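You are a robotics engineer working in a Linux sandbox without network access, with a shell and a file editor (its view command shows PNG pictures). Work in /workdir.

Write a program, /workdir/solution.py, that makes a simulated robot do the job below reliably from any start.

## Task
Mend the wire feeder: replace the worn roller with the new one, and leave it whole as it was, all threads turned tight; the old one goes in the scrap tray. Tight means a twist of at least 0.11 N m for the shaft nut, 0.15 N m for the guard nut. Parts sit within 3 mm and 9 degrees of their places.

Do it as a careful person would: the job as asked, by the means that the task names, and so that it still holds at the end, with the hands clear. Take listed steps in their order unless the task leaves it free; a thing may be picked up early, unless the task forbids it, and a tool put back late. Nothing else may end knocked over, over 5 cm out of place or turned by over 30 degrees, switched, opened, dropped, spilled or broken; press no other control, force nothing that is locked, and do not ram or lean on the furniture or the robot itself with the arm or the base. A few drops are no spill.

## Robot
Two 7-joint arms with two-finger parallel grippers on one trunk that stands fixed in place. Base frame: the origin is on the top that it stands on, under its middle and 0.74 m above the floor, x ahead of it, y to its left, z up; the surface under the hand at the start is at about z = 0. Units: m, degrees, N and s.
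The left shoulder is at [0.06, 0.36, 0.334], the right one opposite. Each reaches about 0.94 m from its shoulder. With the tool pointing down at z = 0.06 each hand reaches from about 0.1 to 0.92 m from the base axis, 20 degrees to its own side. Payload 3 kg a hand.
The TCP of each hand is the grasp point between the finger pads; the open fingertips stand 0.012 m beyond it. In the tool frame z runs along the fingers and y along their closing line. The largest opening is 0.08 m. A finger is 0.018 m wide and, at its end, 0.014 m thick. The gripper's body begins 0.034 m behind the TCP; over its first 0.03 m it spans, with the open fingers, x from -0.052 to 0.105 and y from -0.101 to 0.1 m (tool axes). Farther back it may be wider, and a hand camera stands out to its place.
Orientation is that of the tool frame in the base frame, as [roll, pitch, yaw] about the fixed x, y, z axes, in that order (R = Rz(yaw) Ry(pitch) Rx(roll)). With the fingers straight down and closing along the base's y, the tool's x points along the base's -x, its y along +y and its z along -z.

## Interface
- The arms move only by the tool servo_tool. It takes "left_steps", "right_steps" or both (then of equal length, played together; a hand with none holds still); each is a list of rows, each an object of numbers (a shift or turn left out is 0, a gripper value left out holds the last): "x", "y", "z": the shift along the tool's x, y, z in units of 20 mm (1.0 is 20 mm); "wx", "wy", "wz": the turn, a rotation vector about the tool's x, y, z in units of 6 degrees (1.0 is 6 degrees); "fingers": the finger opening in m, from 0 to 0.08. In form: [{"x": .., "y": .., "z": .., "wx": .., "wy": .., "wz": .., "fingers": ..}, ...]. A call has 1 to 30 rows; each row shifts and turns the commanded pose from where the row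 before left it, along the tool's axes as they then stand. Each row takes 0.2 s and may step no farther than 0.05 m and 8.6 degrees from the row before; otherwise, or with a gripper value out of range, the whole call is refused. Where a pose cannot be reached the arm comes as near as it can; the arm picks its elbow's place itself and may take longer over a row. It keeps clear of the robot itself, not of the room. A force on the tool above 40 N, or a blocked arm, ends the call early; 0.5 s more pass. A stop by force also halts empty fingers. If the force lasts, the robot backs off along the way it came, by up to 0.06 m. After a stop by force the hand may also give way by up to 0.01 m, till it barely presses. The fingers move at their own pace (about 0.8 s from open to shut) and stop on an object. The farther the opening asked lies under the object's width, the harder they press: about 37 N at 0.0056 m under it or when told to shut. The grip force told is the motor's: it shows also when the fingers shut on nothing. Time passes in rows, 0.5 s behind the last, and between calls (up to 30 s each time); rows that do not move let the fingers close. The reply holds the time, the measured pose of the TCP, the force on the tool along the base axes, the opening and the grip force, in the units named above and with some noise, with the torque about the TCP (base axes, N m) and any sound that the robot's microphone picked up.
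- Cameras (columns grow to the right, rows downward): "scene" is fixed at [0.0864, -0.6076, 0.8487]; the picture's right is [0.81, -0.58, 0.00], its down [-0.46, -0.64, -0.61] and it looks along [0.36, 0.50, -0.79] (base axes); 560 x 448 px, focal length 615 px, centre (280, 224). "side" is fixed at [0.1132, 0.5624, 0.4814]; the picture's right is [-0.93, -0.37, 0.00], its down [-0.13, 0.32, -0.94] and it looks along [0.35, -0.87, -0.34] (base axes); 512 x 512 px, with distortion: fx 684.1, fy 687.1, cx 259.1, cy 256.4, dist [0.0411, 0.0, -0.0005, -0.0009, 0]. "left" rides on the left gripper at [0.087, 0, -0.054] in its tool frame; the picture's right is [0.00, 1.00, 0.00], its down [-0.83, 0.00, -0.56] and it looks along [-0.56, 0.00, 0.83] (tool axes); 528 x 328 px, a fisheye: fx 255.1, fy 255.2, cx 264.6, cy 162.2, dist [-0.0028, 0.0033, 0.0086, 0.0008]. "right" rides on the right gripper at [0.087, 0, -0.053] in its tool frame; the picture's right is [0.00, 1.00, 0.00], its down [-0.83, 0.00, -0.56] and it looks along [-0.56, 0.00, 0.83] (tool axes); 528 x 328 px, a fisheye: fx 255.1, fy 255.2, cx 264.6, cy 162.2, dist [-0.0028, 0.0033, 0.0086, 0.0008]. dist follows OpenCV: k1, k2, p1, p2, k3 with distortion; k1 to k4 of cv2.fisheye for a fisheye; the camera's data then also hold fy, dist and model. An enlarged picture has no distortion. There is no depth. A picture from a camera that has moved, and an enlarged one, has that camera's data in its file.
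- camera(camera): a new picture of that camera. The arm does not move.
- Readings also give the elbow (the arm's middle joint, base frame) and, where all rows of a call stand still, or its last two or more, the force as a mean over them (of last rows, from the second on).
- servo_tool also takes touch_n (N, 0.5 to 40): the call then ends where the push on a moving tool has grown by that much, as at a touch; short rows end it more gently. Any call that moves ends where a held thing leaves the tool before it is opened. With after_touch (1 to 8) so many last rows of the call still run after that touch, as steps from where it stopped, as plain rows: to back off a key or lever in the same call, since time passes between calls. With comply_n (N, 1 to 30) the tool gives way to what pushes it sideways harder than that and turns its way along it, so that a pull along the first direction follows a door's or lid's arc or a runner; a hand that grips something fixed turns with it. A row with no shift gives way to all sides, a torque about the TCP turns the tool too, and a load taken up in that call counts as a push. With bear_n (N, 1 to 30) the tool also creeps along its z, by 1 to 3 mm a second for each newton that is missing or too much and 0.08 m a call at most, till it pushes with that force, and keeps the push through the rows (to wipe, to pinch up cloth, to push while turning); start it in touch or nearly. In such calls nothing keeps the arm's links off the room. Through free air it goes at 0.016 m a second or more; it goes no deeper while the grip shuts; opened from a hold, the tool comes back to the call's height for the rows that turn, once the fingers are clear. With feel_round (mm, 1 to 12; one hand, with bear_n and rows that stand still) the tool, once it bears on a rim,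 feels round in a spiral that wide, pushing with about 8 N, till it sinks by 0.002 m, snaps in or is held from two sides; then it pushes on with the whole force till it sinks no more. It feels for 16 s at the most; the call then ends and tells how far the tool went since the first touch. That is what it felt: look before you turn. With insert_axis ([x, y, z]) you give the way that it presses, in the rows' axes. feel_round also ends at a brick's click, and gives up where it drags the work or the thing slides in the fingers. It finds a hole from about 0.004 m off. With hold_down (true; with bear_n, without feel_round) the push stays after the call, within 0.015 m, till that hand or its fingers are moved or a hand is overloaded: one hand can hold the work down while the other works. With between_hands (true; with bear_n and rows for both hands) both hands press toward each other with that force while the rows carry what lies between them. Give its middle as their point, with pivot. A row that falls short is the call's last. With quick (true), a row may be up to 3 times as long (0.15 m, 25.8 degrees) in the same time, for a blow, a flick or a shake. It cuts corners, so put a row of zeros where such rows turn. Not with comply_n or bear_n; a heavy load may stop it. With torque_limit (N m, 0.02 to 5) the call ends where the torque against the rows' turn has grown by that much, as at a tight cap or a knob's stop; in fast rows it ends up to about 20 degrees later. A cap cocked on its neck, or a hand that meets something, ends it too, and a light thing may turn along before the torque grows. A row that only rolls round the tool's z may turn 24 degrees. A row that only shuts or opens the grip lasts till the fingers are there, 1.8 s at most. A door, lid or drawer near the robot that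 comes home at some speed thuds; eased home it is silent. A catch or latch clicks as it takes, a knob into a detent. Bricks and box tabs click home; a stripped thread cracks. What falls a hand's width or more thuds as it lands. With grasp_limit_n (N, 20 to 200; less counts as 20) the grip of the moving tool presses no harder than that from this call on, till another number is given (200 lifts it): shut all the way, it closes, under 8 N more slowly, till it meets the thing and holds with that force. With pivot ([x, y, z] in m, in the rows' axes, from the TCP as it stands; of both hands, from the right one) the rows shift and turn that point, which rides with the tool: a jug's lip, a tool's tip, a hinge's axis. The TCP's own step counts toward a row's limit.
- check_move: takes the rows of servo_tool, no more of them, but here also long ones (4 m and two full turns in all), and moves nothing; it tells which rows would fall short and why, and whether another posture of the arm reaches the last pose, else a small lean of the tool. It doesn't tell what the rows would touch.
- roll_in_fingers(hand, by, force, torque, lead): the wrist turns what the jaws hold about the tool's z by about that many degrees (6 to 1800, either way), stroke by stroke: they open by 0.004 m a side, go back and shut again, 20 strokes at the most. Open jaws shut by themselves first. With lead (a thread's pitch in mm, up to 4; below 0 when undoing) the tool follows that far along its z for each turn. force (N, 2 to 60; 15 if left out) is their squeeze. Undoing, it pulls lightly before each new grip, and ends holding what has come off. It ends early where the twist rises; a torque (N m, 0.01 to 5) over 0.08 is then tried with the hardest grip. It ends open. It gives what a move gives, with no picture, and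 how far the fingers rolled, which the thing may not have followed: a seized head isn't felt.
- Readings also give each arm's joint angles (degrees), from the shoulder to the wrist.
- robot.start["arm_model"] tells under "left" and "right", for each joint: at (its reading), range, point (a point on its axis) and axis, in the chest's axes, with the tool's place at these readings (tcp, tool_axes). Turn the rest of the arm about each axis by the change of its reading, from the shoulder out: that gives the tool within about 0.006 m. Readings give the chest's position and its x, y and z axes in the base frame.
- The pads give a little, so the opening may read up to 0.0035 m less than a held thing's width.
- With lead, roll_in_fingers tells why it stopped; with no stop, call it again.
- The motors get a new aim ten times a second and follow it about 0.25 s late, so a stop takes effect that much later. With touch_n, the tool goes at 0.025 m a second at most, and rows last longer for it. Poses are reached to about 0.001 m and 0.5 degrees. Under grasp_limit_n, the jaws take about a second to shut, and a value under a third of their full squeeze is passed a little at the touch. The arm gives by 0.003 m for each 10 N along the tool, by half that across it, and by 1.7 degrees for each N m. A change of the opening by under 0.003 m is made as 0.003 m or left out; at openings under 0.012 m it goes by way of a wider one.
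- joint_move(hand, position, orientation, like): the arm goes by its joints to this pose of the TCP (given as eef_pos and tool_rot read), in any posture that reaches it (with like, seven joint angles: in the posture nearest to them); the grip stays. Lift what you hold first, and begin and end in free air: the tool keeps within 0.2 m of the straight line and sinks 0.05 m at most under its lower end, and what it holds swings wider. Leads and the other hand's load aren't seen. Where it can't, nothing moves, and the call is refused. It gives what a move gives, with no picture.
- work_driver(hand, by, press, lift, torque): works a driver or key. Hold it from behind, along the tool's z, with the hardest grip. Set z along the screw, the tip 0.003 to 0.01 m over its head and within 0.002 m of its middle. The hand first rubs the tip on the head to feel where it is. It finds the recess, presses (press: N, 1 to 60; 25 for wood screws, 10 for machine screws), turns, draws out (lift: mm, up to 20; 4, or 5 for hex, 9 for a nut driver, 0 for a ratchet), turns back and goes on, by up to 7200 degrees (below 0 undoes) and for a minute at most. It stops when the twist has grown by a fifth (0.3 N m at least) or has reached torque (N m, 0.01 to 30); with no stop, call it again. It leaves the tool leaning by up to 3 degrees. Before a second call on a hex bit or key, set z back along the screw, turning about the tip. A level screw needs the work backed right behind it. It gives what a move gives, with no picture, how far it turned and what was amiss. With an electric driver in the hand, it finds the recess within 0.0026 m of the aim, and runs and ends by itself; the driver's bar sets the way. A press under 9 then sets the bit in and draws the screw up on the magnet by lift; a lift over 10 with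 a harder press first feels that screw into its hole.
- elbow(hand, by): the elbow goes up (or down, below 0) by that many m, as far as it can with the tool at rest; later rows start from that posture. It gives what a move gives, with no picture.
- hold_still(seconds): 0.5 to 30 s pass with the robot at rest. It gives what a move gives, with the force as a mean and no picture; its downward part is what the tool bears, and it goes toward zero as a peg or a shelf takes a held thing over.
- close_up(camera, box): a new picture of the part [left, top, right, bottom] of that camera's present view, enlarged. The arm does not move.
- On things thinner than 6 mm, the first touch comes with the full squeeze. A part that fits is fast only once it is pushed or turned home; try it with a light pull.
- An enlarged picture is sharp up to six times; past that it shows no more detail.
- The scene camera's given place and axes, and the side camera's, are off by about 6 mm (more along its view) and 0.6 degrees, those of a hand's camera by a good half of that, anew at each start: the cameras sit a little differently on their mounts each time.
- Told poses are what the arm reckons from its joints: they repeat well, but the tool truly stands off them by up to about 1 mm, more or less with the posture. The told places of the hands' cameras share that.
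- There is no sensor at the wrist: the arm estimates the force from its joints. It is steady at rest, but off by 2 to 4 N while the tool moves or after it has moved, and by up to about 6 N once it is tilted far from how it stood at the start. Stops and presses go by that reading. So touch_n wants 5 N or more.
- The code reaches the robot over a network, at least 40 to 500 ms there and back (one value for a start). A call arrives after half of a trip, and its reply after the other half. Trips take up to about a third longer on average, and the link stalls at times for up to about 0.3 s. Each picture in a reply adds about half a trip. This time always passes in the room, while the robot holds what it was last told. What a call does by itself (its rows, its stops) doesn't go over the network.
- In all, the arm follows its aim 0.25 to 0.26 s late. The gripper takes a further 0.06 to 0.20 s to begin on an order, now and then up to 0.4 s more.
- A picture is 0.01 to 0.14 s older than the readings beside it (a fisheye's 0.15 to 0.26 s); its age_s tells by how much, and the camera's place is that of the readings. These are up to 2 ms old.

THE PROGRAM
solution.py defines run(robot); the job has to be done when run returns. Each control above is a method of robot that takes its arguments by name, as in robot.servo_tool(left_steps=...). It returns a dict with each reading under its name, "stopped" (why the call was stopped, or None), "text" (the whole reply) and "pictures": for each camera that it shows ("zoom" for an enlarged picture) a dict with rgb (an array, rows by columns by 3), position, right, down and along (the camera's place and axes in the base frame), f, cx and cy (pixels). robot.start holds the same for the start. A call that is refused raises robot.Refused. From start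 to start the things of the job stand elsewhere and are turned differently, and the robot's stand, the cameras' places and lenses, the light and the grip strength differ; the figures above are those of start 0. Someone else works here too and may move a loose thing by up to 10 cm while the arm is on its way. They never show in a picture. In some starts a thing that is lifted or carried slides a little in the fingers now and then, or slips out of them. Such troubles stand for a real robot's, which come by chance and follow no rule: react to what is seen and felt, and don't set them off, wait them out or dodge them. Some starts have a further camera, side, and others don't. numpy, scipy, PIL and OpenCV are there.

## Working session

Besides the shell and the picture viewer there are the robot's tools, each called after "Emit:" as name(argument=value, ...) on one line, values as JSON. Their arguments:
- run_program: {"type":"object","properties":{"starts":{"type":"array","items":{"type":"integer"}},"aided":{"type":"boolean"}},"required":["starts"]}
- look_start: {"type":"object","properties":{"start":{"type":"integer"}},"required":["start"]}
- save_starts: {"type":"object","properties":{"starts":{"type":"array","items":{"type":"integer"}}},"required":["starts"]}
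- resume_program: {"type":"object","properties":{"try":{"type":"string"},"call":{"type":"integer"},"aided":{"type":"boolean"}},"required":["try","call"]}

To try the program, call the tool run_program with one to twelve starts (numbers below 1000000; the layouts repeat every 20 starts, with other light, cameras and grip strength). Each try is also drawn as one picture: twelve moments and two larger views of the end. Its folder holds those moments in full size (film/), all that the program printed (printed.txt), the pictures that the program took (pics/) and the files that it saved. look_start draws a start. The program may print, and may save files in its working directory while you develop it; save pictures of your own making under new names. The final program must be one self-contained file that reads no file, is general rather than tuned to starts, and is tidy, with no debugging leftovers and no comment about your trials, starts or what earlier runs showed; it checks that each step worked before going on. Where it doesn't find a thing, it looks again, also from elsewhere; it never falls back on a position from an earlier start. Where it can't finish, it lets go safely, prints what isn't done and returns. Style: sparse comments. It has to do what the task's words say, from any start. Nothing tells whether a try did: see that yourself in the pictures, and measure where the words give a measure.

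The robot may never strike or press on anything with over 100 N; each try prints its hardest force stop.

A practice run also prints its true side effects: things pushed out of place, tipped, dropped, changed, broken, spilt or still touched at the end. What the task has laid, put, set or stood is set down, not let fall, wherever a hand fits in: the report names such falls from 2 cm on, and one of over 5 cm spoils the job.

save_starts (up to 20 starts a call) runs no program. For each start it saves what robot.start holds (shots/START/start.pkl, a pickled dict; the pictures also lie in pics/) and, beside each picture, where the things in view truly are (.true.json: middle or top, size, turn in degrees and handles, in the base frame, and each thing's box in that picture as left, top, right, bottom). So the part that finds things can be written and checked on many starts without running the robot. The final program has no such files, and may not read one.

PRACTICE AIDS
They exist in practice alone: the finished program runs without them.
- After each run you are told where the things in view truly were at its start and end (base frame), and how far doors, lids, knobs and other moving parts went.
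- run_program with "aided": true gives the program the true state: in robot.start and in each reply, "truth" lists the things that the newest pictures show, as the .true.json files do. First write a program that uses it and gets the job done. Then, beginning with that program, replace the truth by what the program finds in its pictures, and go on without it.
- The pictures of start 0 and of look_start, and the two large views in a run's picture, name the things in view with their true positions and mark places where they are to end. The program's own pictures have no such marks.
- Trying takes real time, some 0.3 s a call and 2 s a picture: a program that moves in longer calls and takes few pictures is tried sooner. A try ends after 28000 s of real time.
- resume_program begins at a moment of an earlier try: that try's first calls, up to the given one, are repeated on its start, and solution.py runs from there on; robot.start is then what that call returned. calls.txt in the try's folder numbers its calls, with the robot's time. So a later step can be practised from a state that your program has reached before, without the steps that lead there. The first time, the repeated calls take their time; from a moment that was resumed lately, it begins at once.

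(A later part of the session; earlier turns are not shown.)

View /workdir/m1.png

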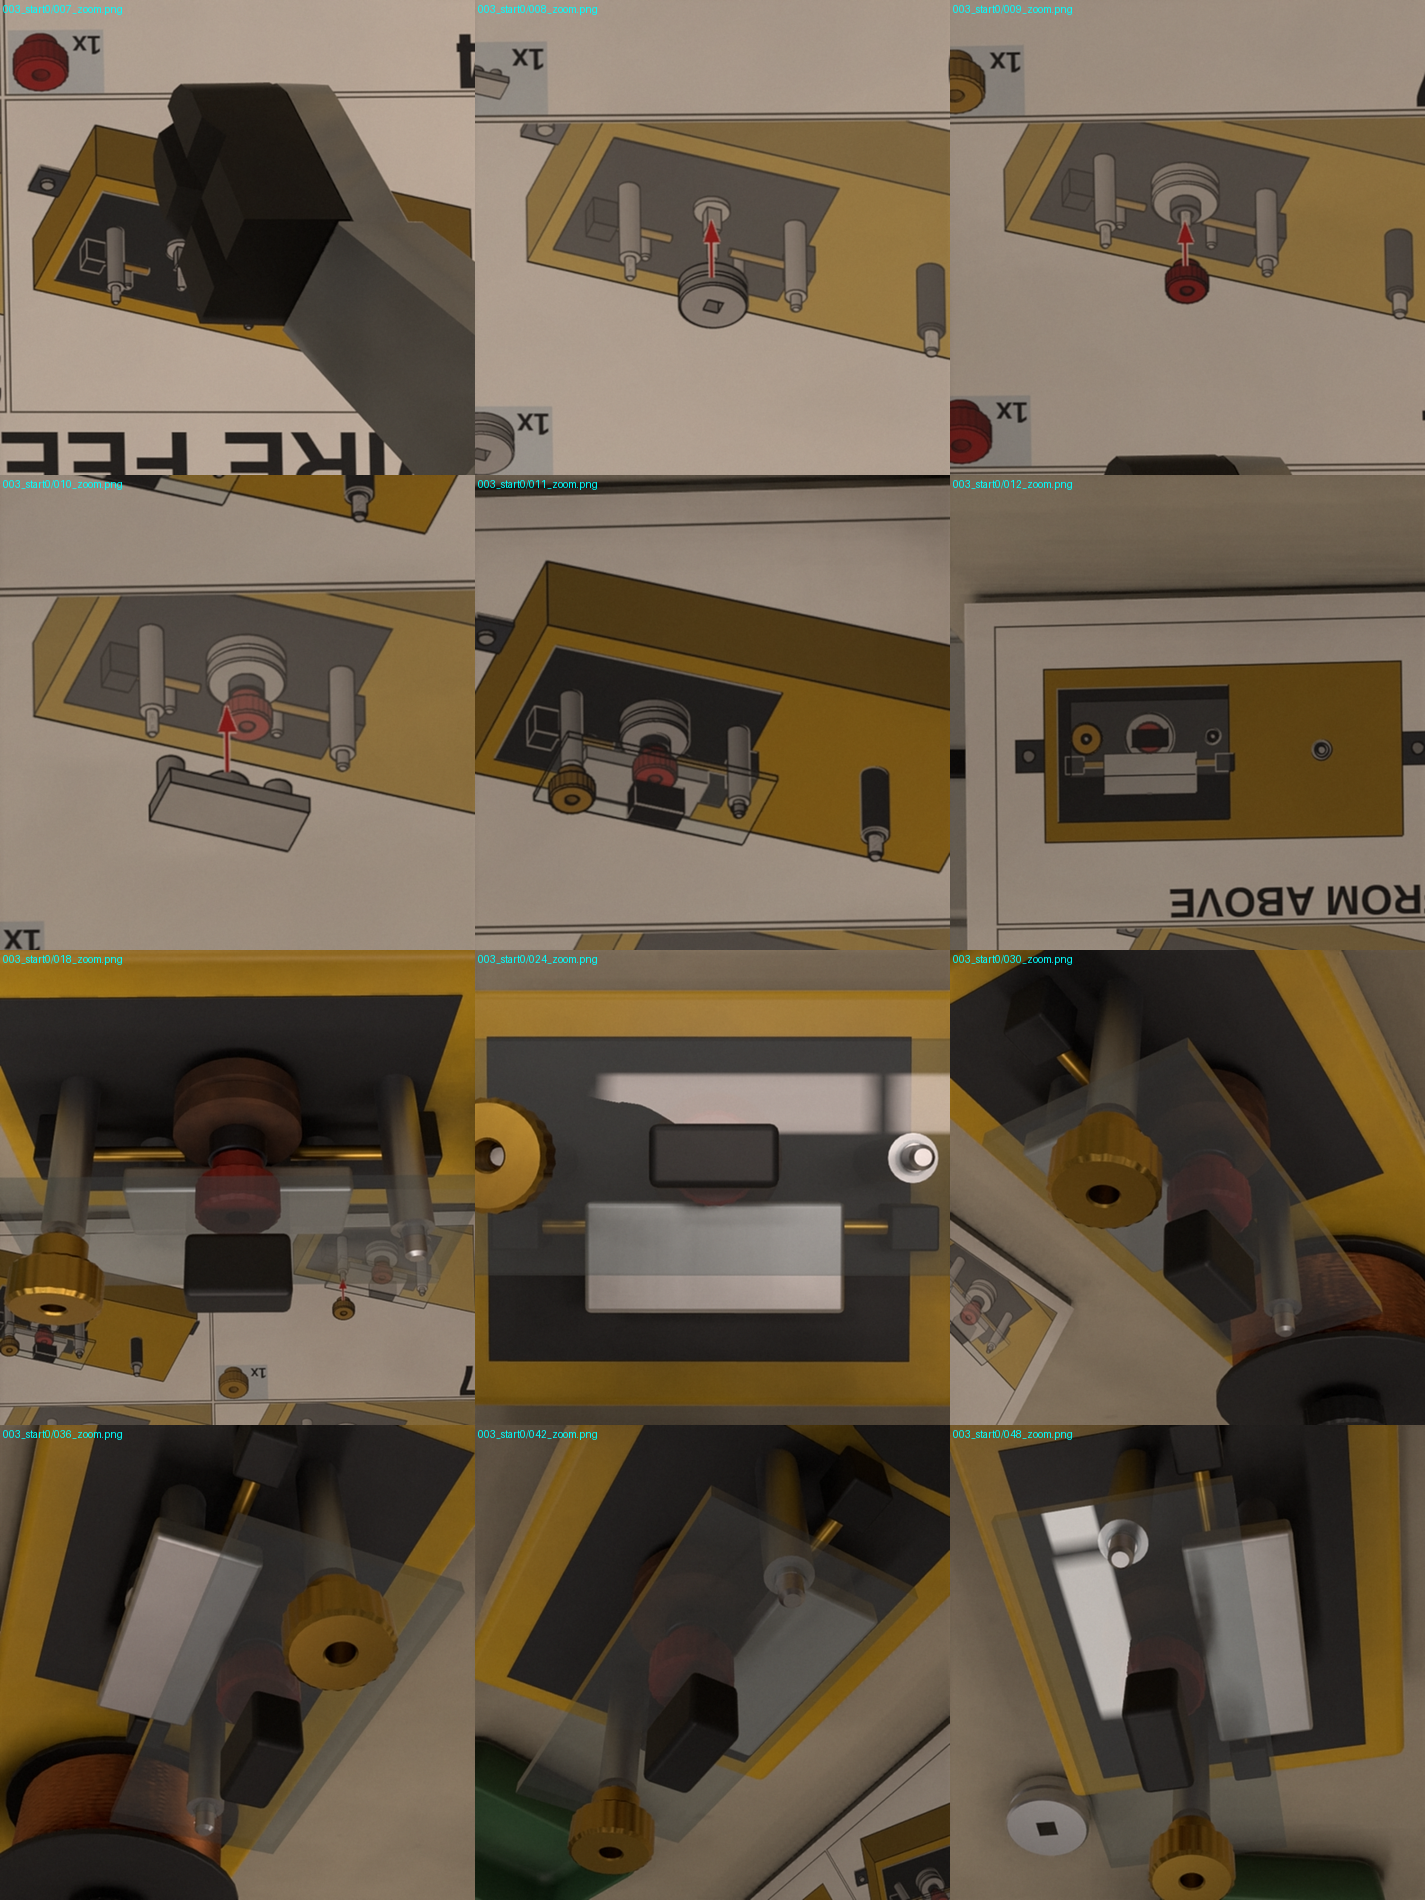

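View /workdir/m2.png

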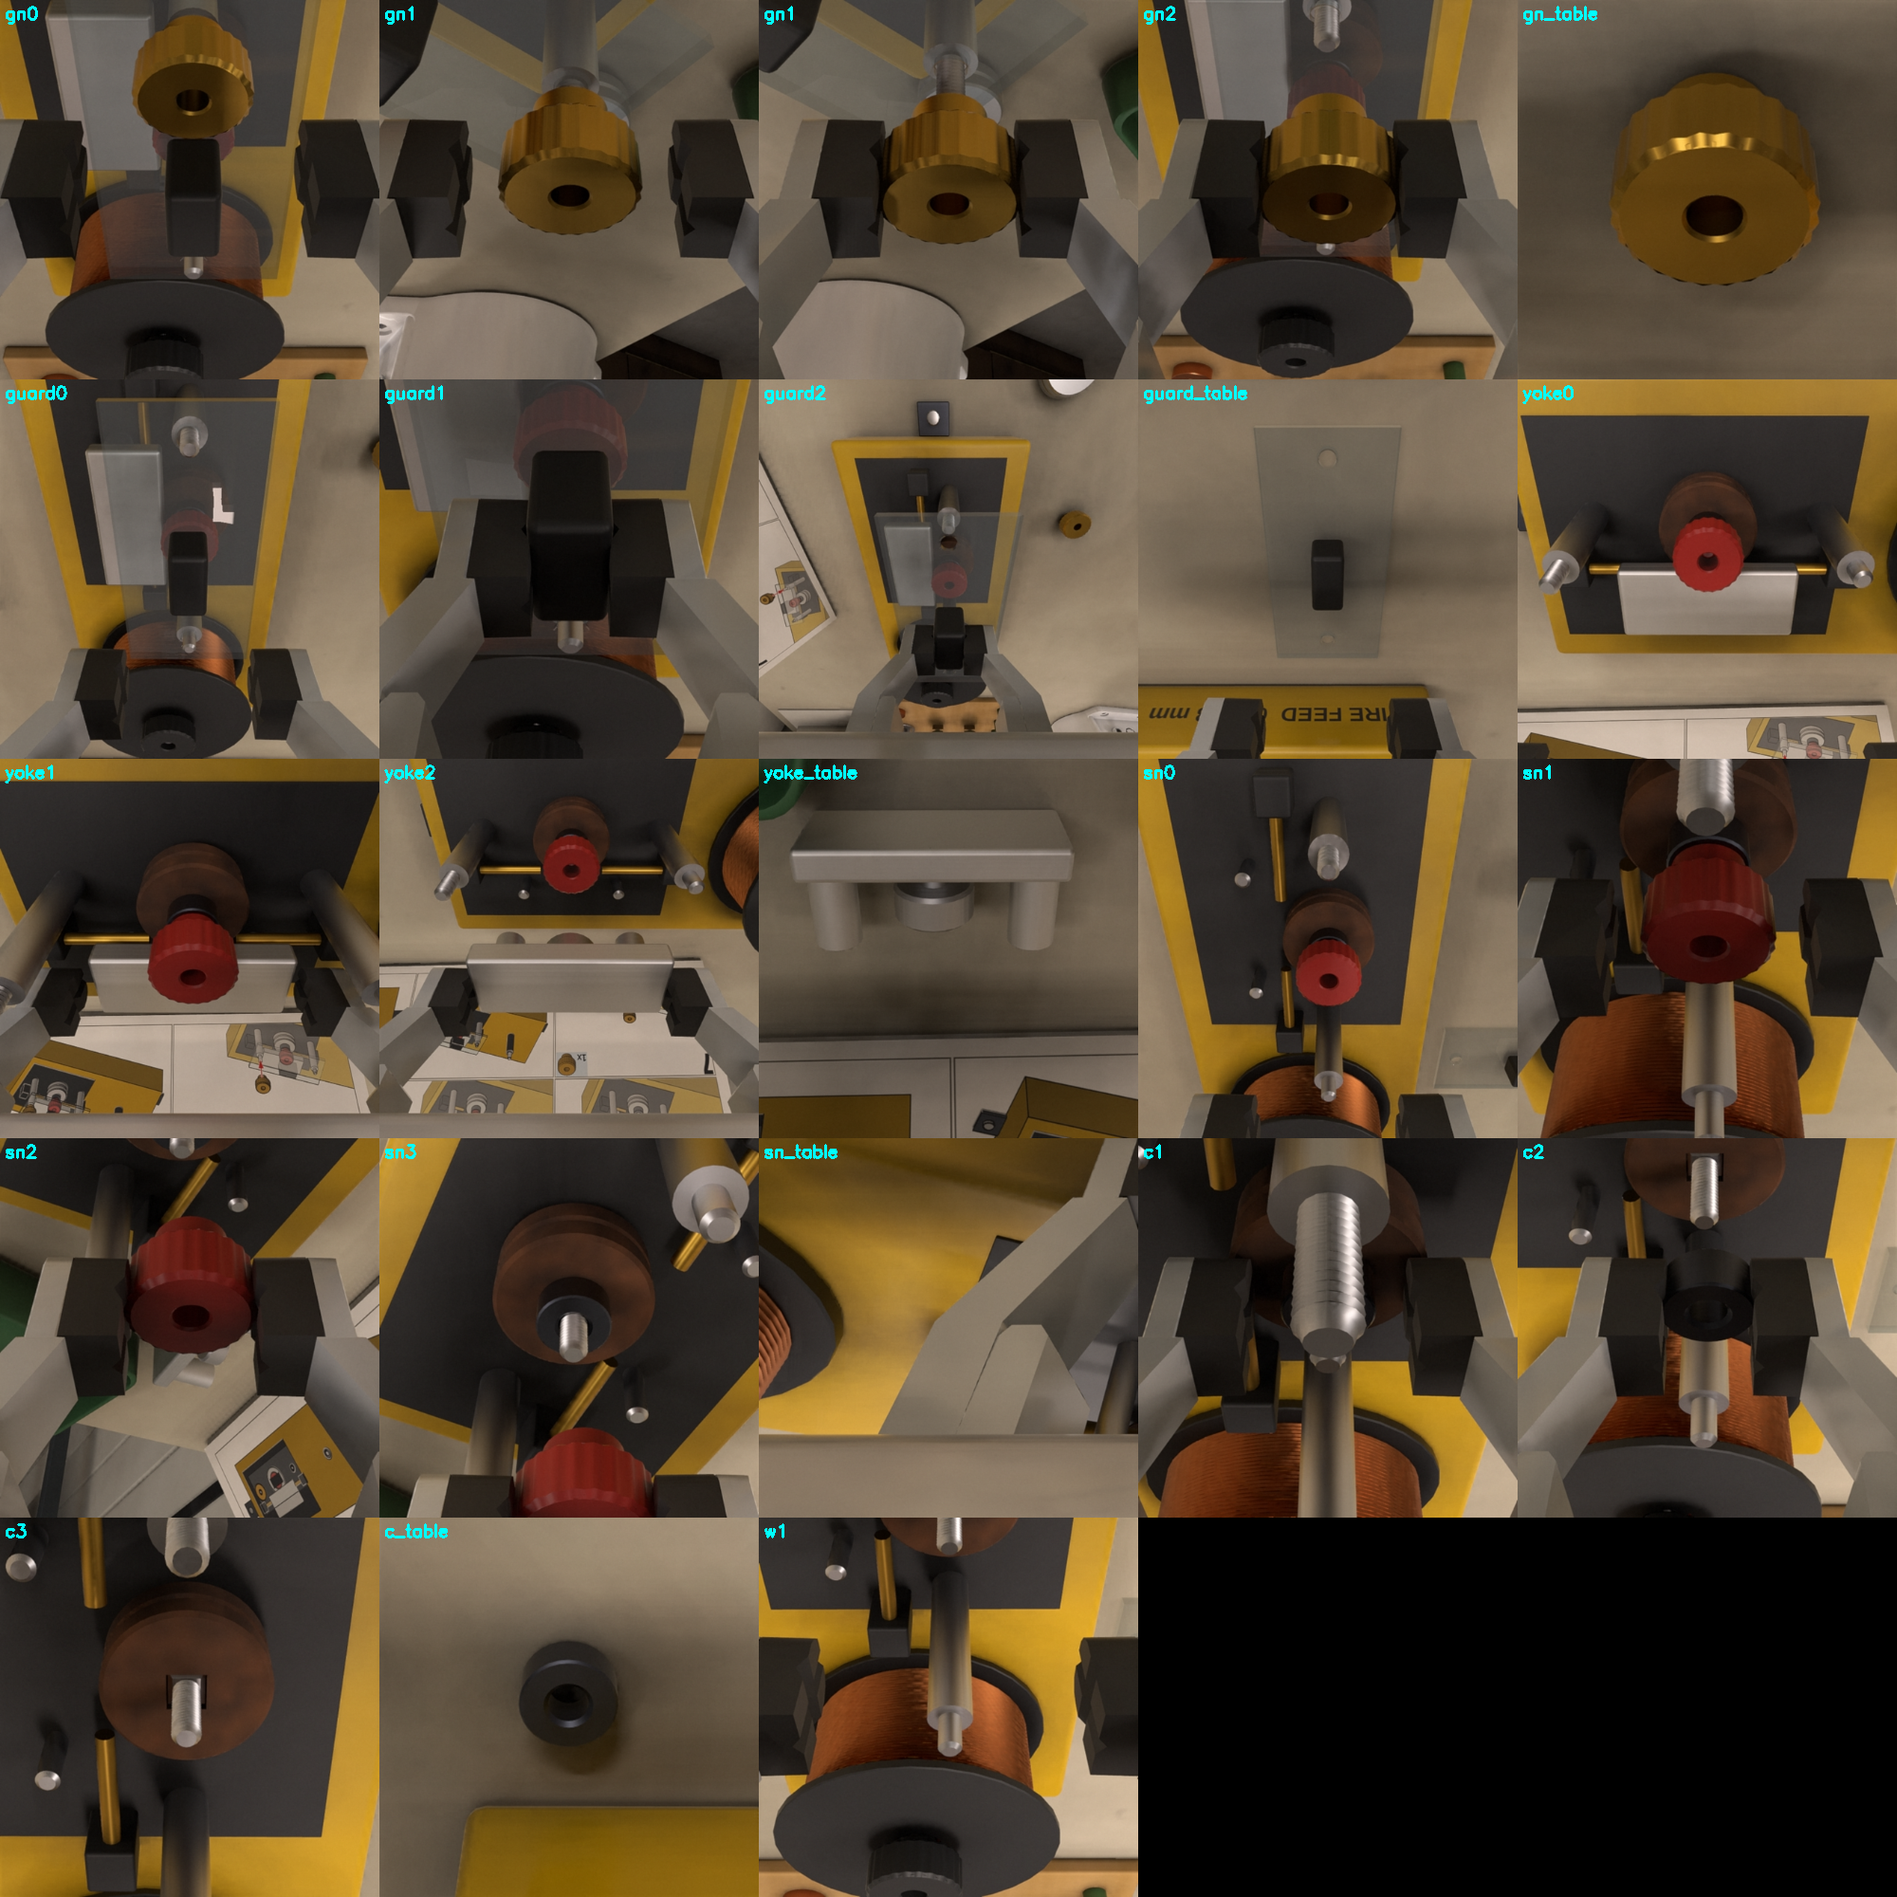

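```bash
cd /workdir && cat runs/011_start5/printed.txt | head -30; head -12 runs/011_start5/calls.txt; cat runs/011_start5/log.txt; ls runs/011_start5/pics | head; python3 - <<'P'
import pickle,numpy as np
st=pickle.load(open('shots/0/start.pkl','rb'))
print(st.keys()); print(st['arm_model']['left']['range'],st['arm_model']['right']['range'])
print({k:v for k,v in st['pictures']['left'].items() if k!='rgb'})
import json
for s in range(20):
    T={}
    for c in ['scene','right','left','side']:
        try: d=json.load(open(f'shots/{s}/pics/000_{c}.true.json'))
        except: continue
        for t in d['things']: T.setdefault(t['name'],t)
    st=pickle.load(open(f'shots/{s}/start.pkl','rb'))
    def f(n):
        t=T.get(n)
        return '%.3f,%.3f/%4d'%(*t['centre'][:2],t['yaw']) if t else '-'
    print(s,'S',f('shaft nut'),'new',f('new roller'),'tray',f('scrap tray'),'leaf',f('feeder leaflet'),'L',np.round(st['left_eef_pos'],2),'R',np.round(st['right_eef_pos'],2))
P
```

```text
1 1.6 s servo_tool
2 4.6 s servo_tool
3 4.6 s camera
4 6.5 s servo_tool
5 7.4 s servo_tool
6 8.4 s servo_tool
7 10.7 s servo_tool
8 12.3 s servo_tool
9 13.3 s servo_tool
10 14.3 s servo_tool
11 15.8 s servo_tool
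12 16.6 s servo_tool
0 19.7 [0, 0, 9]/0 [0, 1, 10]/0 [1, 1, 10]/0 [1, 1, 9]/0 [0, 0, 9]/0 [1, 0, 9]/0
1 43.3 [1, 0, 8]/0 [1, 0, 8]/0 [1, 0, 8]/0 [1, 1, 8]/0 [0, 0, 8]/0 [1, 0, 8]/0
2 65.0 [0, 1, 8]/0 [-1, 0, 8]/0 [0, 0, 9]/0 [0, 1, 8]/0 [1, 0, 9]/0 [0, 1, 9]/0
  STOP 79.4 stopped in row 2 (left hand): the held thing left the tool; the commanded pose is now the measured one 0.0 22.7 [ 0.1903 -0.0606  0.08  ] [ 0.195 -0.062  0.008] 0 ['stopped in row 2 (left hand): the held thing left the tool; the commanded pose is now the measured one']
3 79.4 [-2, 5, 72]/0
   lies [ 0.195 -0.062  0.008] 0
  STOP 90.0 stopped in row 2 (left hand): the held thing left the tool; the commanded pose is now the measured one 0.0 23.2 [ 0.1954 -0.0612  0.0801] [ 0.196 -0.066  0.008] 0 ['stopped in row 2 (left hand): the held thing left the tool; the commanded pose is now the measured one']
4 90.0 [-5, 1, 72]/0
   lies [ 0.196 -0.066  0.008] 0
5 108.5 [0, 1, 8]/0 [0, 0, 9]/0 [0, 1, 9]/0 [1, 1, 9]/0 [0, 0, 8]/0 [-1, 0, 8]/0
6 132.9 [-1, 0, 9]/0 [-1, 0, 8]/0 [0, 1, 9]/0 [0, 0, 9]/0 [0, 1, 9]/0 [0, 1, 9]/0
000_left.json
000_left.png
000_right.json
000_right.png
000_scene.json
000_scene.png
000_side.json
000_side.png
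003_left.json
003_left.png
dict_keys(['stopped', 'text', 'time', 'left_eef_pos', 'left_tool_rot', 'left_ft_force', 'left_wrist_torque', 'left_grip_width', 'left_grasp_force', 'left_joint angles', 'left_elbow', 'right_eef_pos', 'right_tool_rot', 'right_ft_force', 'right_wrist_torque', 'right_grip_width', 'right_grasp_force', 'right_joint angles', 'right_elbow', 'chest position', 'chest axes', 'pictures', 'arm_model'])
[[-164.0, 164.0], [-99.0, 99.0], [-164.0, 164.0], [6.0, 174.0], [-164.0, 164.0], [-33.0, 179.0], [-209.0, 119.0]] [[-164.0, 164.0], [-99.0, 99.0], [-164.0, 164.0], [6.0, 174.0], [-164.0, 164.0], [-33.0, 179.0], [-209.0, 119.0]]
{'position': array([ 0.3925, -0.072 ,  0.4116]), 'right': array([ 3.5e-03,  1.0e+00, -2.0e-04]), 'down': array([ 0.8264, -0.0029,  0.5631]), 'along': array([ 0.5631, -0.0022, -0.8264]), 'f': 255.1, 'cx': 264.6, 'cy': 162.2, 'fy': 255.2, 'dist': array([-0.0028,  0.0033,  0.0086,  0.0008]), 'model': 'fisheye', 'age_s': 0.203}
0 S 0.368,-0.130/ -90 new 0.288,-0.252/  86 tray 0.377,-0.346/ -15 leaf 0.623,-0.209/ -88 L [ 0.48 -0.07  0.36] R [ 0.45 -0.42  0.4 ]
1 S 0.318,-0.230/ -90 new 0.208,-0.195/-112 tray 0.273,-0.419/ -93 leaf 0.580,-0.180/ -94 L [ 0.58 -0.03  0.3 ] R [ 0.45 -0.52  0.3 ]
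2 S 0.368,-0.230/ -90 new 0.257,-0.205/-129 tray 0.247,-0.440/ 167 leaf 0.603,-0.194/ -91 L [ 0.48 -0.07  0.38] R [ 0.41 -0.53  0.33]
3 S 0.368,-0.130/ -90 new 0.383,-0.279/-130 tray - leaf 0.628,-0.114/ -91 L [ 0.56 -0.06  0.37] R [ 0.46 -0.41  0.35]
4 S 0.368,-0.130/ -90 new 0.468,-0.202/ -10 tray 0.430,-0.354/ -73 leaf 0.639,-0.111/ -91 L [ 0.56 -0.04  0.37] R [ 0.39 -0.39  0.39]
5 S 0.368,-0.130/ -90 new 0.200,-0.186/ -96 tray 0.406,-0.324/  86 leaf 0.617,-0.069/ -91 L [0.54 0.03 0.31] R [ 0.43 -0.51  0.32]
6 S 0.368,-0.130/ -90 new 0.185,-0.142/-163 tray 0.356,-0.325/  48 leaf 0.587,-0.114/ -77 L [0.55 0.03 0.36] R [ 0.4  -0.36  0.32]
7 S 0.368,-0.130/ -90 new 0.282,-0.353/  31 tray 0.408,-0.329/ -96 leaf 0.636,-0.154/ -88 L [ 0.49 -0.01  0.32] R [ 0.44 -0.5   0.32]
8 S 0.368,-0.130/ -90 new 0.257,-0.166/  91 tray 0.430,-0.339/ -88 leaf 0.623,-0.002/ -91 L [0.58 0.01 0.31] R [ 0.42 -0.53  0.37]
9 S 0.368,-0.180/ -90 new 0.299,-0.373/  -8 tray 0.482,-0.386/ -58 leaf 0.611,-0.084/ -88 L [ 0.48 -0.05  0.4 ] R [ 0.37 -0.47  0.38]
10 S 0.368,-0.130/ -90 new 0.380,-0.301/ 132 tray 0.258,-0.310/  -4 leaf 0.585,-0.070/ -78 L [ 0.58 -0.06  0.31] R [ 0.35 -0.42  0.38]
11 S 0.318,-0.180/ -90 new 0.212,-0.236/-175 tray 0.278,-0.360/  91 leaf 0.548,-0.065/ -84 L [ 0.59 -0.03  0.4 ] R [ 0.42 -0.45  0.37]
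12 S 0.318,-0.130/ -90 new 0.435,-0.098/-123 tray 0.350,-0.344/ -93 leaf 0.588,-0.113/ -89 L [ 0.59 -0.02  0.35] R [ 0.5  -0.46  0.31]
13 S 0.368,-0.130/ -90 new 0.305,-0.339/ -82 tray 0.414,-0.301/ -79 leaf 0.641,-0.115/ -88 L [ 0.54 -0.05  0.32] R [ 0.37 -0.51  0.34]
14 S 0.368,-0.130/ -90 new 0.270,-0.193/  76 tray - leaf 0.598,-0.128/ -96 L [0.48 0.02 0.32] R [ 0.41 -0.55  0.4 ]
15 S 0.368,-0.130/ -90 new 0.202,-0.248/  86 tray 0.317,-0.278/-123 leaf 0.605,-0.031/ -87 L [0.6  0.03 0.31] R [ 0.49 -0.47  0.31]
16 S 0.368,-0.130/ -90 new 0.464,-0.160/ -20 tray 0.420,-0.306/ -92 leaf 0.614,-0.048/ -94 L [0.53 0.01 0.34] R [ 0.42 -0.47  0.3 ]
17 S 0.368,-0.130/ -90 new 0.254,-0.222/-135 tray 0.430,-0.307/ -87 leaf 0.617,-0.050/ -92 L [0.62 0.03 0.39] R [ 0.46 -0.49  0.31]
18 S 0.368,-0.130/ -90 new 0.266,-0.383/-179 tray - leaf 0.591,-0.202/ -89 L [ 0.48 -0.03  0.4 ] R [ 0.37 -0.53  0.36]
19 S 0.368,-0.130/ -90 new 0.275,-0.358/ 116 tray 0.378,-0.349/  79 leaf 0.557,-0.098/ -92 L [ 0.6 -0.1  0.3] R [ 0.34 -0.52  0.34]
```

```bash
cd /workdir && mkdir -p dev/old && cp dev/lib.py dev/e1.py dev/old/ && cat > dev/a_arm.py <<'E'
import numpy as np
import cv2
from scipy.optimize import least_squares
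from scipy.spatial.transform import Rotation

DOWN = np.diag([-1.0, 1.0, -1.0])
UP = np.array([0.0, 0.0, 1.0])


def turn(axis, deg):
    return Rotation.from_euler(axis, deg, degrees=True).as_matrix()


def facing(yaw, pitch=0.0):
    """Tool pointing down; a pitch above 0 lifts the camera's side."""
    return turn('z', yaw) @ turn('y', pitch) @ DOWN


def wrap(a, period=360.0):
    return (a + period / 2) % period - period / 2


def heading(R):
    return wrap(np.degrees(np.arctan2(R[1, 1], R[0, 1])) - 90)


def angle(A, B):
    return np.degrees(Rotation.from_matrix(A.T @ B).magnitude())


def at(p, z):
    return np.array([p[0], p[1], z], float)


class Arm:
    def __init__(self, robot, side):
        self.robot, self.side = robot, side
        model = robot.start['arm_model'][side]
        chest = np.array(robot.start['chest axes']).T
        self.base = np.array(robot.start['chest position']) + chest @ model['point'][0]
        self.wrist_range = model['range'][6]
        self.sense = -np.sign((chest @ model['axis'][6])[2])
        self.read(robot.start)
        self.sync()

    def read(self, reply):
        get = lambda name: np.array(reply[self.side + '_' + name], float)
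        self.reply = reply
        self.p, self.R = get('eef_pos'), turn('xyz', get('tool_rot'))
        self.force, self.torque = get('ft_force'), get('wrist_torque')
        self.width, self.q = float(get('grip_width')), get('joint angles')
        return reply

    def sync(self):
        self.aim_p, self.aim_R = self.p.copy(), self.R.copy()

    def bearing(self, p):
        return np.degrees(np.arctan2(p[1] - self.base[1], p[0] - self.base[0]))

    def swing(self, p, R):
        """The turn about the vertical to R that keeps the last joint best, and its margin."""
        d = wrap(heading(R) - heading(self.aim_R))
        q = self.q[6] - self.sense * (d - wrap(self.bearing(p) - self.bearing(self.aim_p)))
        lo, hi = self.wrist_range
        room = lambda k: min(q - self.sense * k - lo, hi - q + self.sense * k)
        k = 0 if room(0) > 8 else max((0, 360, -360), key=room)
        return d + k, room(k)

    def rows(self, p, R, step, rate):
        p0, R0 = self.aim_p, self.aim_R
        d = self.swing(p, R)[0] if angle(R0, R) > 5 else 0.0
        rest = Rotation.from_matrix(R0.T @ turn('z', -d) @ R).as_rotvec()
        whole = abs(d) + np.degrees(np.linalg.norm(rest))
        n = int(max(1, np.ceil(np.linalg.norm(p - p0) / step), np.ceil(whole / rate)))
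        Rs = [turn('z', d * i / n) @ R0 @ Rotation.from_rotvec(rest * i / n).as_matrix()
              for i in range(n + 1)]
        out = []
        for A, B in zip(Rs, Rs[1:]):
            shift = A.T @ (p - p0) / n / 0.02
            spin = Rotation.from_matrix(A.T @ B).as_rotvec(degrees=True) / 6
            out.append(dict(zip(('x', 'y', 'z', 'wx', 'wy', 'wz'), map(float, [*shift, *spin]))))
        return out

    def servo(self, rows, **how):
        return self.read(self.robot.servo_tool(**{self.side + '_steps': rows}, **how))

    def go(self, p, R=None, step=0.04, rate=8.0, fingers=None, **how):
        """Straight to a pose; tells whether the hand got there."""
        p, R = np.array(p, float), self.aim_R if R is None else R
        rows = self.rows(p, R, step, rate)
        if fingers is not None:
            rows[0]['fingers'] = float(fingers)
        for i in range(0, len(rows), 30):
            if self.servo(rows[i:i + 30], **how)['stopped']:
                break
        self.aim_p, self.aim_R = p, R
        if self.reply['stopped'] or np.linalg.norm(self.p - p) > 0.005 or angle(self.R, R) > 3:
            self.sync()
            return False
        return True

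    def grip(self, width, limit=40):
        self.servo([{'fingers': float(width)}], grasp_limit_n=limit)
E
cat > dev/dbg.py <<'E'
import pickle
LOG = []
_f = open('log.txt', 'w')
def P(*a): print(*a, file=_f, flush=True)
TRUTH = {}
def upd(r):
    for t in r.get('truth') or []:
        t['c'] = np.array(t.get('centre', t.get('top'))); TRUTH[t['name']] = t
def extra(r): return [l for l in r['text'].split('\n') if not l.startswith(('left', 'right_', 'chest', 'time'))]
def show(s, tag='', *names):
    upd(s.reply)
    e = (s.p - s.aim_p) * 1000
    P(tag, 't', s.reply['time'], 'p', s.p.round(4), 'err', e.round(1), 'yaw %.1f' % heading(s.R), 'F', s.force, 'T', s.torque, 'w', s.width, 'q', s.q.round(0).astype(int), extra(s.reply))
    for n in names:
        t = TRUTH[n]; P('      ', n, t['c'], t['yaw'], t.get('tilt'))
def shot(s, tag, box=None):
    if box is None:
        r = s.robot.camera(camera=s.side); pic = r['pictures'][s.side]
    else:
        r = s.robot.close_up(camera=s.side, box=box); pic = r['pictures']['zoom']
    upd(r)
    LOG.append(dict(tag=tag, pic=pic, p=s.p.copy(), R=s.R.copy(), w=s.width, q=s.q.copy(), truth=r.get('truth'), side=s.side))
    pickle.dump(LOG, open('log.pkl', 'wb'))
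    return pic
HAND = [194, 180, 334, 320]
E
cat > dev/e2.py <<'E'
def run(robot):
    upd(robot.start)
    R = Arm(robot, 'right'); L = Arm(robot, 'left')
    P(L.sense, R.sense, L.base, R.base)
    R.go([0.30, -0.62, 0.38])
    S = TRUTH['shaft nut']['c'].copy(); G = at(S, 0) + [0, -0.048, 0]
    L.go(at(G, 0.16), facing(-90), fingers=0.04); show(L, 'over'); P(L.reply['pictures'].keys())
    L.go(at(G, 0.119), step=0.01, touch_n=8); show(L, 'down')
    for k in range(5):
        L.read(robot.roll_in_fingers(hand='left', by=-1800, force=20, lead=-1.0)); L.sync(); show(L, 'roll', 'guard nut')
        if L.reply['stopped']: break
    L.go(at(L.p, 0.15), step=0.01); show(L, 'up', 'guard nut'); shot(L, 'gn', HAND)
    L.go([0.22, 0.0, 0.15], facing(-90)); L.go([0.22, 0, 0.025]); L.go([0.22, 0, 0.01], step=0.001, touch_n=5); show(L, 'set', 'guard nut')
    L.grip(0.04); L.go([0.22, 0, 0.15])
    L.go(at(S, 0.15), facing(-90), fingers=0.035); L.go(at(S, 0.116), step=0.01, touch_n=8); L.grip(0); show(L, 'guard', 'roller guard')
    L.go(at(S, 0.15), step=0.01); show(L, 'up', 'roller guard'); shot(L, 'guard', HAND)
    L.go([0.17, -0.09, 0.15]); L.go([0.17, -0.09, 0.03]); L.go([0.17, -0.09, 0.01], step=0.001, touch_n=5); show(L, 'set', 'roller guard')
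    L.grip(0.04); L.go([0.17, -0.09, 0.15]); show(L, 'done')
E
cat > dev/mk.sh <<'E'
cd /workdir; cat dev/a_arm.py dev/dbg.py dev/$1.py > solution.py
E
bash dev/mk.sh e2
```

```text
(no output)
```

Emit:
run_program(starts=[0], aided=true)

```text
start 0: the program ran to its end; ended at 225 s after 23 calls; force stops 0; side effects: none; picture: runs/012_start0/film.png
truly, at the start (base frame, m): new roller middle [0.288, -0.252, 0.008], turned 86.0 degrees; shaft collar middle [0.368, -0.13, 0.069], turned -90.0 degrees; pressure yoke middle [0.395, -0.13, 0.06], turned -90.0 degrees; roller guard middle [0.368, -0.13, 0.106], turned -90.0 degrees; shaft nut middle [0.368, -0.13, 0.082], turned -90.0 degrees; guard nut middle [0.368, -0.178, 0.109], turned -90.0 degrees; worn roller middle [0.368, -0.13, 0.057], turned -90.0 degrees; scrap top [0.377, -0.346, 0.004], turned -15.0 degrees; spool nut middle [0.38, 0.0, 0.098], turned -90.0 degrees; wire spool middle [0.38, 0.0, 0.068], turned -90.0 degrees; feeder leaflet middle [0.623, -0.209, 0.133], turned -88.0 degrees; scrap tray middle [0.377, -0.346, 0.015], turned -15.0 degrees
truly, at the end (base frame, m): new roller middle [0.288, -0.252, 0.008], turned 86.0 degrees; shaft collar middle [0.368, -0.13, 0.069], turned -90.0 degrees; pressure yoke middle [0.395, -0.13, 0.06], turned -90.0 degrees; roller guard middle [0.172, -0.09, 0.011], turned -90.0 degrees; shaft nut middle [0.368, -0.13, 0.082], turned -90.0 degrees; guard nut middle [0.22, -0.001, 0.01], turned -90.0 degrees; worn roller middle [0.368, -0.13, 0.057], turned -90.0 degrees; scrap top [0.377, -0.346, 0.004], turned -15.0 degrees; spool nut middle [0.38, 0.0, 0.098], turned -90.0 degrees; wire spool middle [0.38, 0.0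, 0.068], turned -90.0 degrees; scrap tray middle [0.377, -0.346, 0.015], turned -15.0 degrees; stem sleeve middle [0.265, 0.26, 0.028], turned 90.0 degrees; stem sleeve middle [0.265, 0.315, 0.028], turned 90.0 degrees
```

```bash
cd /workdir && cat runs/012_start0/log.txt; tail -3 runs/012_start0/calls.txt
```

```text
-1.0 1.0 [0.059856 0.360124 0.3341  ] [ 0.060144 -0.359876  0.3341  ]
over t 6.0 p [ 0.3674 -0.1783  0.1597] err [-0.6 -0.3 -0.3] yaw -89.9 F [ 0.2 -0.5  1.2] T [ 0.09 -0.17  0.09] w 0.04 q [ 14  37  51 110 -36  51  -7] []
dict_keys([])
down t 8.4 p [ 0.367  -0.1783  0.1189] err [-1.  -0.3 -0.1] yaw -89.9 F [-0.1 -0.9  1.6] T [ 0.21 -0.14  0.09] w 0.04 q [ 17  40  47 110 -40  48  -5] []
roll t 74.8 p [ 0.3672 -0.1782  0.1204] err [0. 0. 0.] yaw 70.4 F [-1.3 -1.6  0.2] T [ 0.28 -0.26  0.09] w 0.0377 q [ 81  31 -22 111  17  41 119] ['fingers rolled: -880.0', 'strokes: 6']
       guard nut [ 0.368 -0.178  0.111] 70.0 0
roll t 149.8 p [ 0.3673 -0.1782  0.123 ] err [0. 0. 0.] yaw 70.6 F [-1.2 -0.2 -1. ] T [-0.04 -0.24 -0.04] w 0.0377 q [ 80  30 -21 112  17  40 119] ['fingers rolled: -900.0', 'strokes: 6']
       guard nut [ 0.368 -0.178  0.113] -110.0 0
roll t 195.7 p [ 0.3676 -0.1773  0.1294] err [0. 0. 0.] yaw 70.9 F [ 1.3 -1.3  1.1] T [ 0.12 -0.05 -0.08] w 0.0238 q [ 85  30 -26 112  21  41 117] ['fingers rolled: -540.0', 'strokes: 4', 'stopped: it has come off its thread and is still held']
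       guard nut [ 0.368 -0.177  0.119] 71.0 2
up t 197.0 p [ 0.3672 -0.1773  0.1504] err [-0.4  0.   0.4] yaw 70.9 F [-0.8 -0.5  0.3] T [ 0.14 -0.18  0.01] w 0.0235 q [ 89  29 -31 112  22  44 116] []
       guard nut [ 0.368 -0.177  0.141] 71.0 2
set t 206.3 p [ 0.219  -0.0009  0.0197] err [0. 0. 0.] yaw -90.0 F [-0.2 -0.7  0.9] T [ 0.04 -0.05  0.05] w 0.0235 q [ 76  21  -6 153  20   6 -39] ["stopped in row 8 (left hand): the force on the tool changed by as much as was asked; the commanded pose now lies on the row's line, as far along as the tool got"]
       guard nut [ 0.22  -0.001  0.01 ] -90.0 1
guard t 214.3 p [ 0.3681 -0.1296  0.1165] err [0.1 0.4 0.5] yaw -90.0 F [-2.4 -1.7  0.8] T [ 0.12 -0.01  0.05] w 0.0133 q [ 77  25 -19 121  14  36 -42] []
       roller guard [ 0.369 -0.13   0.106] -90.0 1
up t 215.8 p [ 0.3684 -0.1287  0.1508] err [0.4 1.3 0.8] yaw -90.0 F [-0.6 -0.3 -0.6] T [ 0.15 -0.23  0.08] w 0.0133 q [ 78  21 -20 121  11  40 -40] []
       roller guard [ 0.369 -0.129  0.14 ] -90.0 1
set t 222.4 p [ 0.1708 -0.0894  0.0216] err [0. 0. 0.] yaw -90.0 F [-0.9 -0.6  1.8] T [ 0.33 -0.32  0.11] w 0.0133 q [ 88  26  -9 142  17  14 -26] ["stopped in row 11 (left hand): the force on the tool changed by as much as was asked; the commanded pose now lies on the row's line, as far along as the tool got"]
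       roller guard [ 0.172 -0.09   0.011] -90.0 1
done t 225.1 p [ 0.1694 -0.0897  0.1507] err [-0.6  0.3  0.7] yaw -90.0 F [-0.7  0.5  0.5] T [-0.01 -0.39 -0.13] w 0.0403 q [ 93   4 -16 145   2  31 -15] []
21 222.4 s servo_tool
22 223.6 s servo_tool
23 225.1 s servo_tool
```

View /workdir/runs/012_start0/film.png

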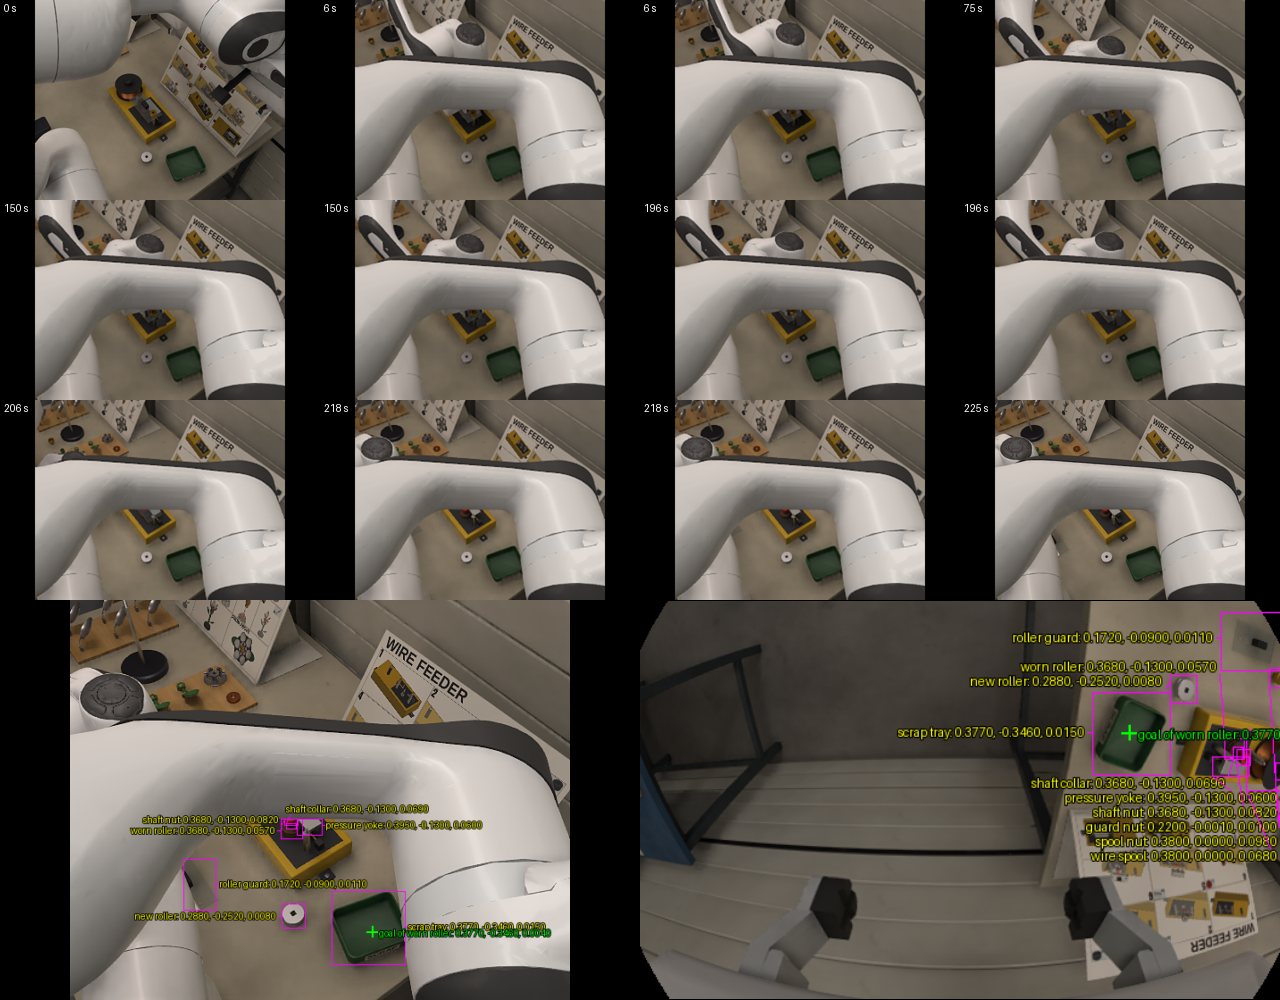

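```bash
cd /workdir && cat > dev/e3.py <<'E'
def run(robot):
    upd(robot.start)
    L = Arm(robot, 'left')
    G = np.array([0.368, -0.178, 0])
    L.grip(0.02)
    def probe(yaw, tx, ty, zmin):
        R = facing(yaw); p = G - R @ [tx, ty, 0]
        L.go(at(p, 0.13), R); L.go(at(p, 0.084))
        if L.reply['stopped']: P('early', tx, ty, L.p)
        L.go(at(p, zmin), step=0.002, touch_n=5)
        P('yaw', yaw, 'tool', tx, ty, 'depth %.1f' % ((0.111 - L.p[2]) * 1000), 'F', L.force, 'T', L.torque, (L.reply['stopped'] or 'none')[:50])
        L.go(at(p, 0.13))
    for tx, ty in [(0.045, 0), (0.055, 0), (0.065, 0), (0.08, 0), (0.09, 0), (0.10, 0), (0.11, 0), (0.06, 0.02), (0.06, 0.03), (0.085, 0.02), (0.085, 0.03), (0.085, 0.04), (0.045, 0.03), (0.045, 0.05)]:
        probe(-90, tx, ty, 0.04)
    for tx, ty in [(-0.028, 0), (-0.038, 0), (-0.048, 0), (-0.058, 0), (-0.044, 0.012), (-0.044, 0.018), (-0.044, 0.024), (-0.044, 0.032), (-0.044, -0.018), (-0.044, -0.024), (-0.044, -0.032), (-0.03, 0.04), (-0.024, 0.06), (-0.03, 0.06), (-0.036, 0.06), (0, 0.07), (0, 0.09), (0, 0.1), (-0.02, 0.09)]:
        probe(0, tx, ty, 0.06 if ty < 0.05 else 0.045)
E
bash dev/mk.sh e3
```

```text
(no output)
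```

Emit:
resume_program(try="012_start0", call=23, aided=true)

```text
start 0: the program ran to its end; ended at 474 s after 133 calls; force stops 0; side effects: none; picture: runs/013_start0/film.png
truly, at the start (base frame, m): new roller middle [0.288, -0.252, 0.008], turned 86.0 degrees; shaft collar middle [0.368, -0.13, 0.069], turned -90.0 degrees; pressure yoke middle [0.395, -0.13, 0.06], turned -90.0 degrees; roller guard middle [0.368, -0.13, 0.106], turned -90.0 degrees; shaft nut middle [0.368, -0.13, 0.082], turned -90.0 degrees; guard nut middle [0.368, -0.178, 0.109], turned -90.0 degrees; worn roller middle [0.368, -0.13, 0.057], turned -90.0 degrees; scrap top [0.377, -0.346, 0.004], turned -15.0 degrees; spool nut middle [0.38, 0.0, 0.098], turned -90.0 degrees; wire spool middle [0.38, 0.0, 0.068], turned -90.0 degrees; feeder leaflet middle [0.623, -0.209, 0.133], turned -88.0 degrees; scrap tray middle [0.377, -0.346, 0.015], turned -15.0 degrees
truly, at the end (base frame, m): new roller middle [0.288, -0.252, 0.008], turned 86.0 degrees; shaft collar middle [0.368, -0.13, 0.069], turned -90.0 degrees; pressure yoke middle [0.395, -0.13, 0.06], turned -90.0 degrees; roller guard middle [0.172, -0.09, 0.011], turned -90.0 degrees; shaft nut middle [0.368, -0.13, 0.082], turned -90.0 degrees; guard nut middle [0.22, -0.001, 0.01], turned -90.0 degrees; worn roller middle [0.368, -0.13, 0.057], turned -90.0 degrees; scrap top [0.377, -0.346, 0.004], turned -15.0 degrees; scrap tray middle [0.377, -0.346, 0.015], turned -15.0 degrees; spool nut middle [0.38, 0.0, 0.098], turned -90.0 degrees; feeder leaflet middle [0.623, -0.209, 0.133], turned -88.0 degrees; wire spool middle [0.38, 0.0, 0.068], turned -90.0 degrees
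```

```bash
cd /workdir && cat runs/013_start0/log.txt
```

```text
yaw -90 tool 0.045 0 depth 70.0 F [-0.6 -0.4  2. ] T [ 0.04 -0.19  0.16] stopped in row 22 (left hand): the force on the to
yaw -90 tool 0.055 0 depth 68.8 F [-0.2  0.1  2.1] T [ 0.15 -0.13  0.03] stopped in row 22 (left hand): the force on the to
yaw -90 tool 0.065 0 depth 70.8 F [-0.1 -1.8  1.5] T [ 0.33 -0.15  0.08] none
yaw -90 tool 0.08 0 depth 60.4 F [-0.5 -0.2  0.8] T [ 0.   -0.16  0.13] stopped in row 19 (left hand): the force on the to
yaw -90 tool 0.09 0 depth 54.2 F [-0.7  0.4  2.7] T [ 0.19 -0.24  0.05] stopped in row 16 (left hand): the force on the to
yaw -90 tool 0.1 0 depth 55.4 F [-0.1 -0.1  2. ] T [ 0.1  -0.15  0.  ] stopped in row 17 (left hand): the force on the to
yaw -90 tool 0.11 0 depth 69.1 F [-0.2 -0.2  1.5] T [ 0.02 -0.25  0.05] stopped in row 22 (left hand): the force on the to
yaw -90 tool 0.06 0.02 depth 71.2 F [-0.6 -0.8  1. ] T [ 0.16 -0.2   0.12] none
yaw -90 tool 0.06 0.03 depth 70.9 F [-0.5  0.7  1.5] T [-0.04 -0.26  0.06] none
yaw -90 tool 0.085 0.02 depth 70.8 F [0.1 1.  1.4] T [-0.1  -0.05  0.14] none
yaw -90 tool 0.085 0.03 depth 71.2 F [-0.2  1.6  1.7] T [-0.12 -0.14  0.05] none
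yaw -90 tool 0.085 0.04 depth 70.9 F [-1.1  1.1  1.6] T [-0.03 -0.25 -0.03] none
yaw -90 tool 0.045 0.03 depth 70.9 F [-1.3  0.4  0.6] T [ 0.11 -0.25  0.1 ] none
yaw -90 tool 0.045 0.05 depth 71.5 F [-0.7 -0.1  1.8] T [-0.01 -0.24  0.02] none
yaw 0 tool -0.028 0 depth 47.4 F [-1.1 -0.8  2.7] T [ 0.08 -0.26  0.07] stopped in row 13 (left hand): the force on the to
yaw 0 tool -0.038 0 depth 47.3 F [-0.9  0.9  0.1] T [-0.02 -0.26 -0.01] stopped in row 13 (left hand): the force on the to
yaw 0 tool -0.048 0 depth 47.2 F [1.  0.6 2.9] T [ 0.09 -0.03  0.16] stopped in row 13 (left hand): the force on the to
yaw 0 tool -0.058 0 depth 50.8 F [-0.4 -0.3  0.1] T [ 0.11 -0.27  0.14] none
yaw 0 tool -0.044 0.012 depth 47.4 F [-0.2  1.8  2.2] T [-0.07 -0.18  0.18] stopped in row 13 (left hand): the force on the to
yaw 0 tool -0.044 0.018 depth 47.4 F [-1.6  0.7  2.4] T [-0.02 -0.33 -0.02] stopped in row 13 (left hand): the force on the to
yaw 0 tool -0.044 0.024 depth 49.8 F [-0.8  0.1  2.6] T [ 0.08 -0.19  0.2 ] none
yaw 0 tool -0.044 0.032 depth 49.3 F [-0.2  1.   1.2] T [-0.06 -0.18  0.04] none
yaw 0 tool -0.044 -0.018 depth 48.2 F [-1.3  2.1  1.2] T [-0.01 -0.37  0.07] stopped in row 13 (left hand): the force on the to
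yaw 0 tool -0.044 -0.024 depth 49.6 F [-0.4  0.9  1.7] T [-0.04 -0.17  0.  ] none
yaw 0 tool -0.044 -0.032 depth 49.5 F [-1.1 -0.8  1.3] T [ 0.07 -0.29  0.14] none
yaw 0 tool -0.03 0.04 depth 48.7 F [-1.  -0.4  1.4] T [ 0.07 -0.3   0.11] none
yaw 0 tool -0.024 0.06 depth 55.9 F [-0.1  0.5  0.9] T [-0.16 -0.21  0.02] stopped in row 18 (left hand): the force on the to
yaw 0 tool -0.03 0.06 depth 67.9 F [-0.9  1.1  1.2] T [-0.01 -0.28 -0.01] none
yaw 0 tool -0.036 0.06 depth 68.3 F [0.3 1.3 1.7] T [-0.03 -0.11  0.11] none
yaw 0 tool 0 0.07 depth 36.4 F [-0.1 -0.5  1.7] T [-0.03 -0.2   0.  ] stopped in row 6 (left hand): the force on the too
yaw 0 tool 0 0.09 depth 37.1 F [-1.  -1.1  0.4] T [ 0.14 -0.22  0.03] stopped in row 8 (left hand): the force on the too
yaw 0 tool 0 0.1 depth 42.6 F [ 0.3 -1.6  1.7] T [ 0.25 -0.12 -0.02] stopped in row 10 (left hand): the force on the to
yaw 0 tool -0.02 0.09 depth 44.7 F [-4.  -0.2  0.4] T [ 0.09 -0.47  0.11] stopped in row 11 (left hand): the force on the to
```

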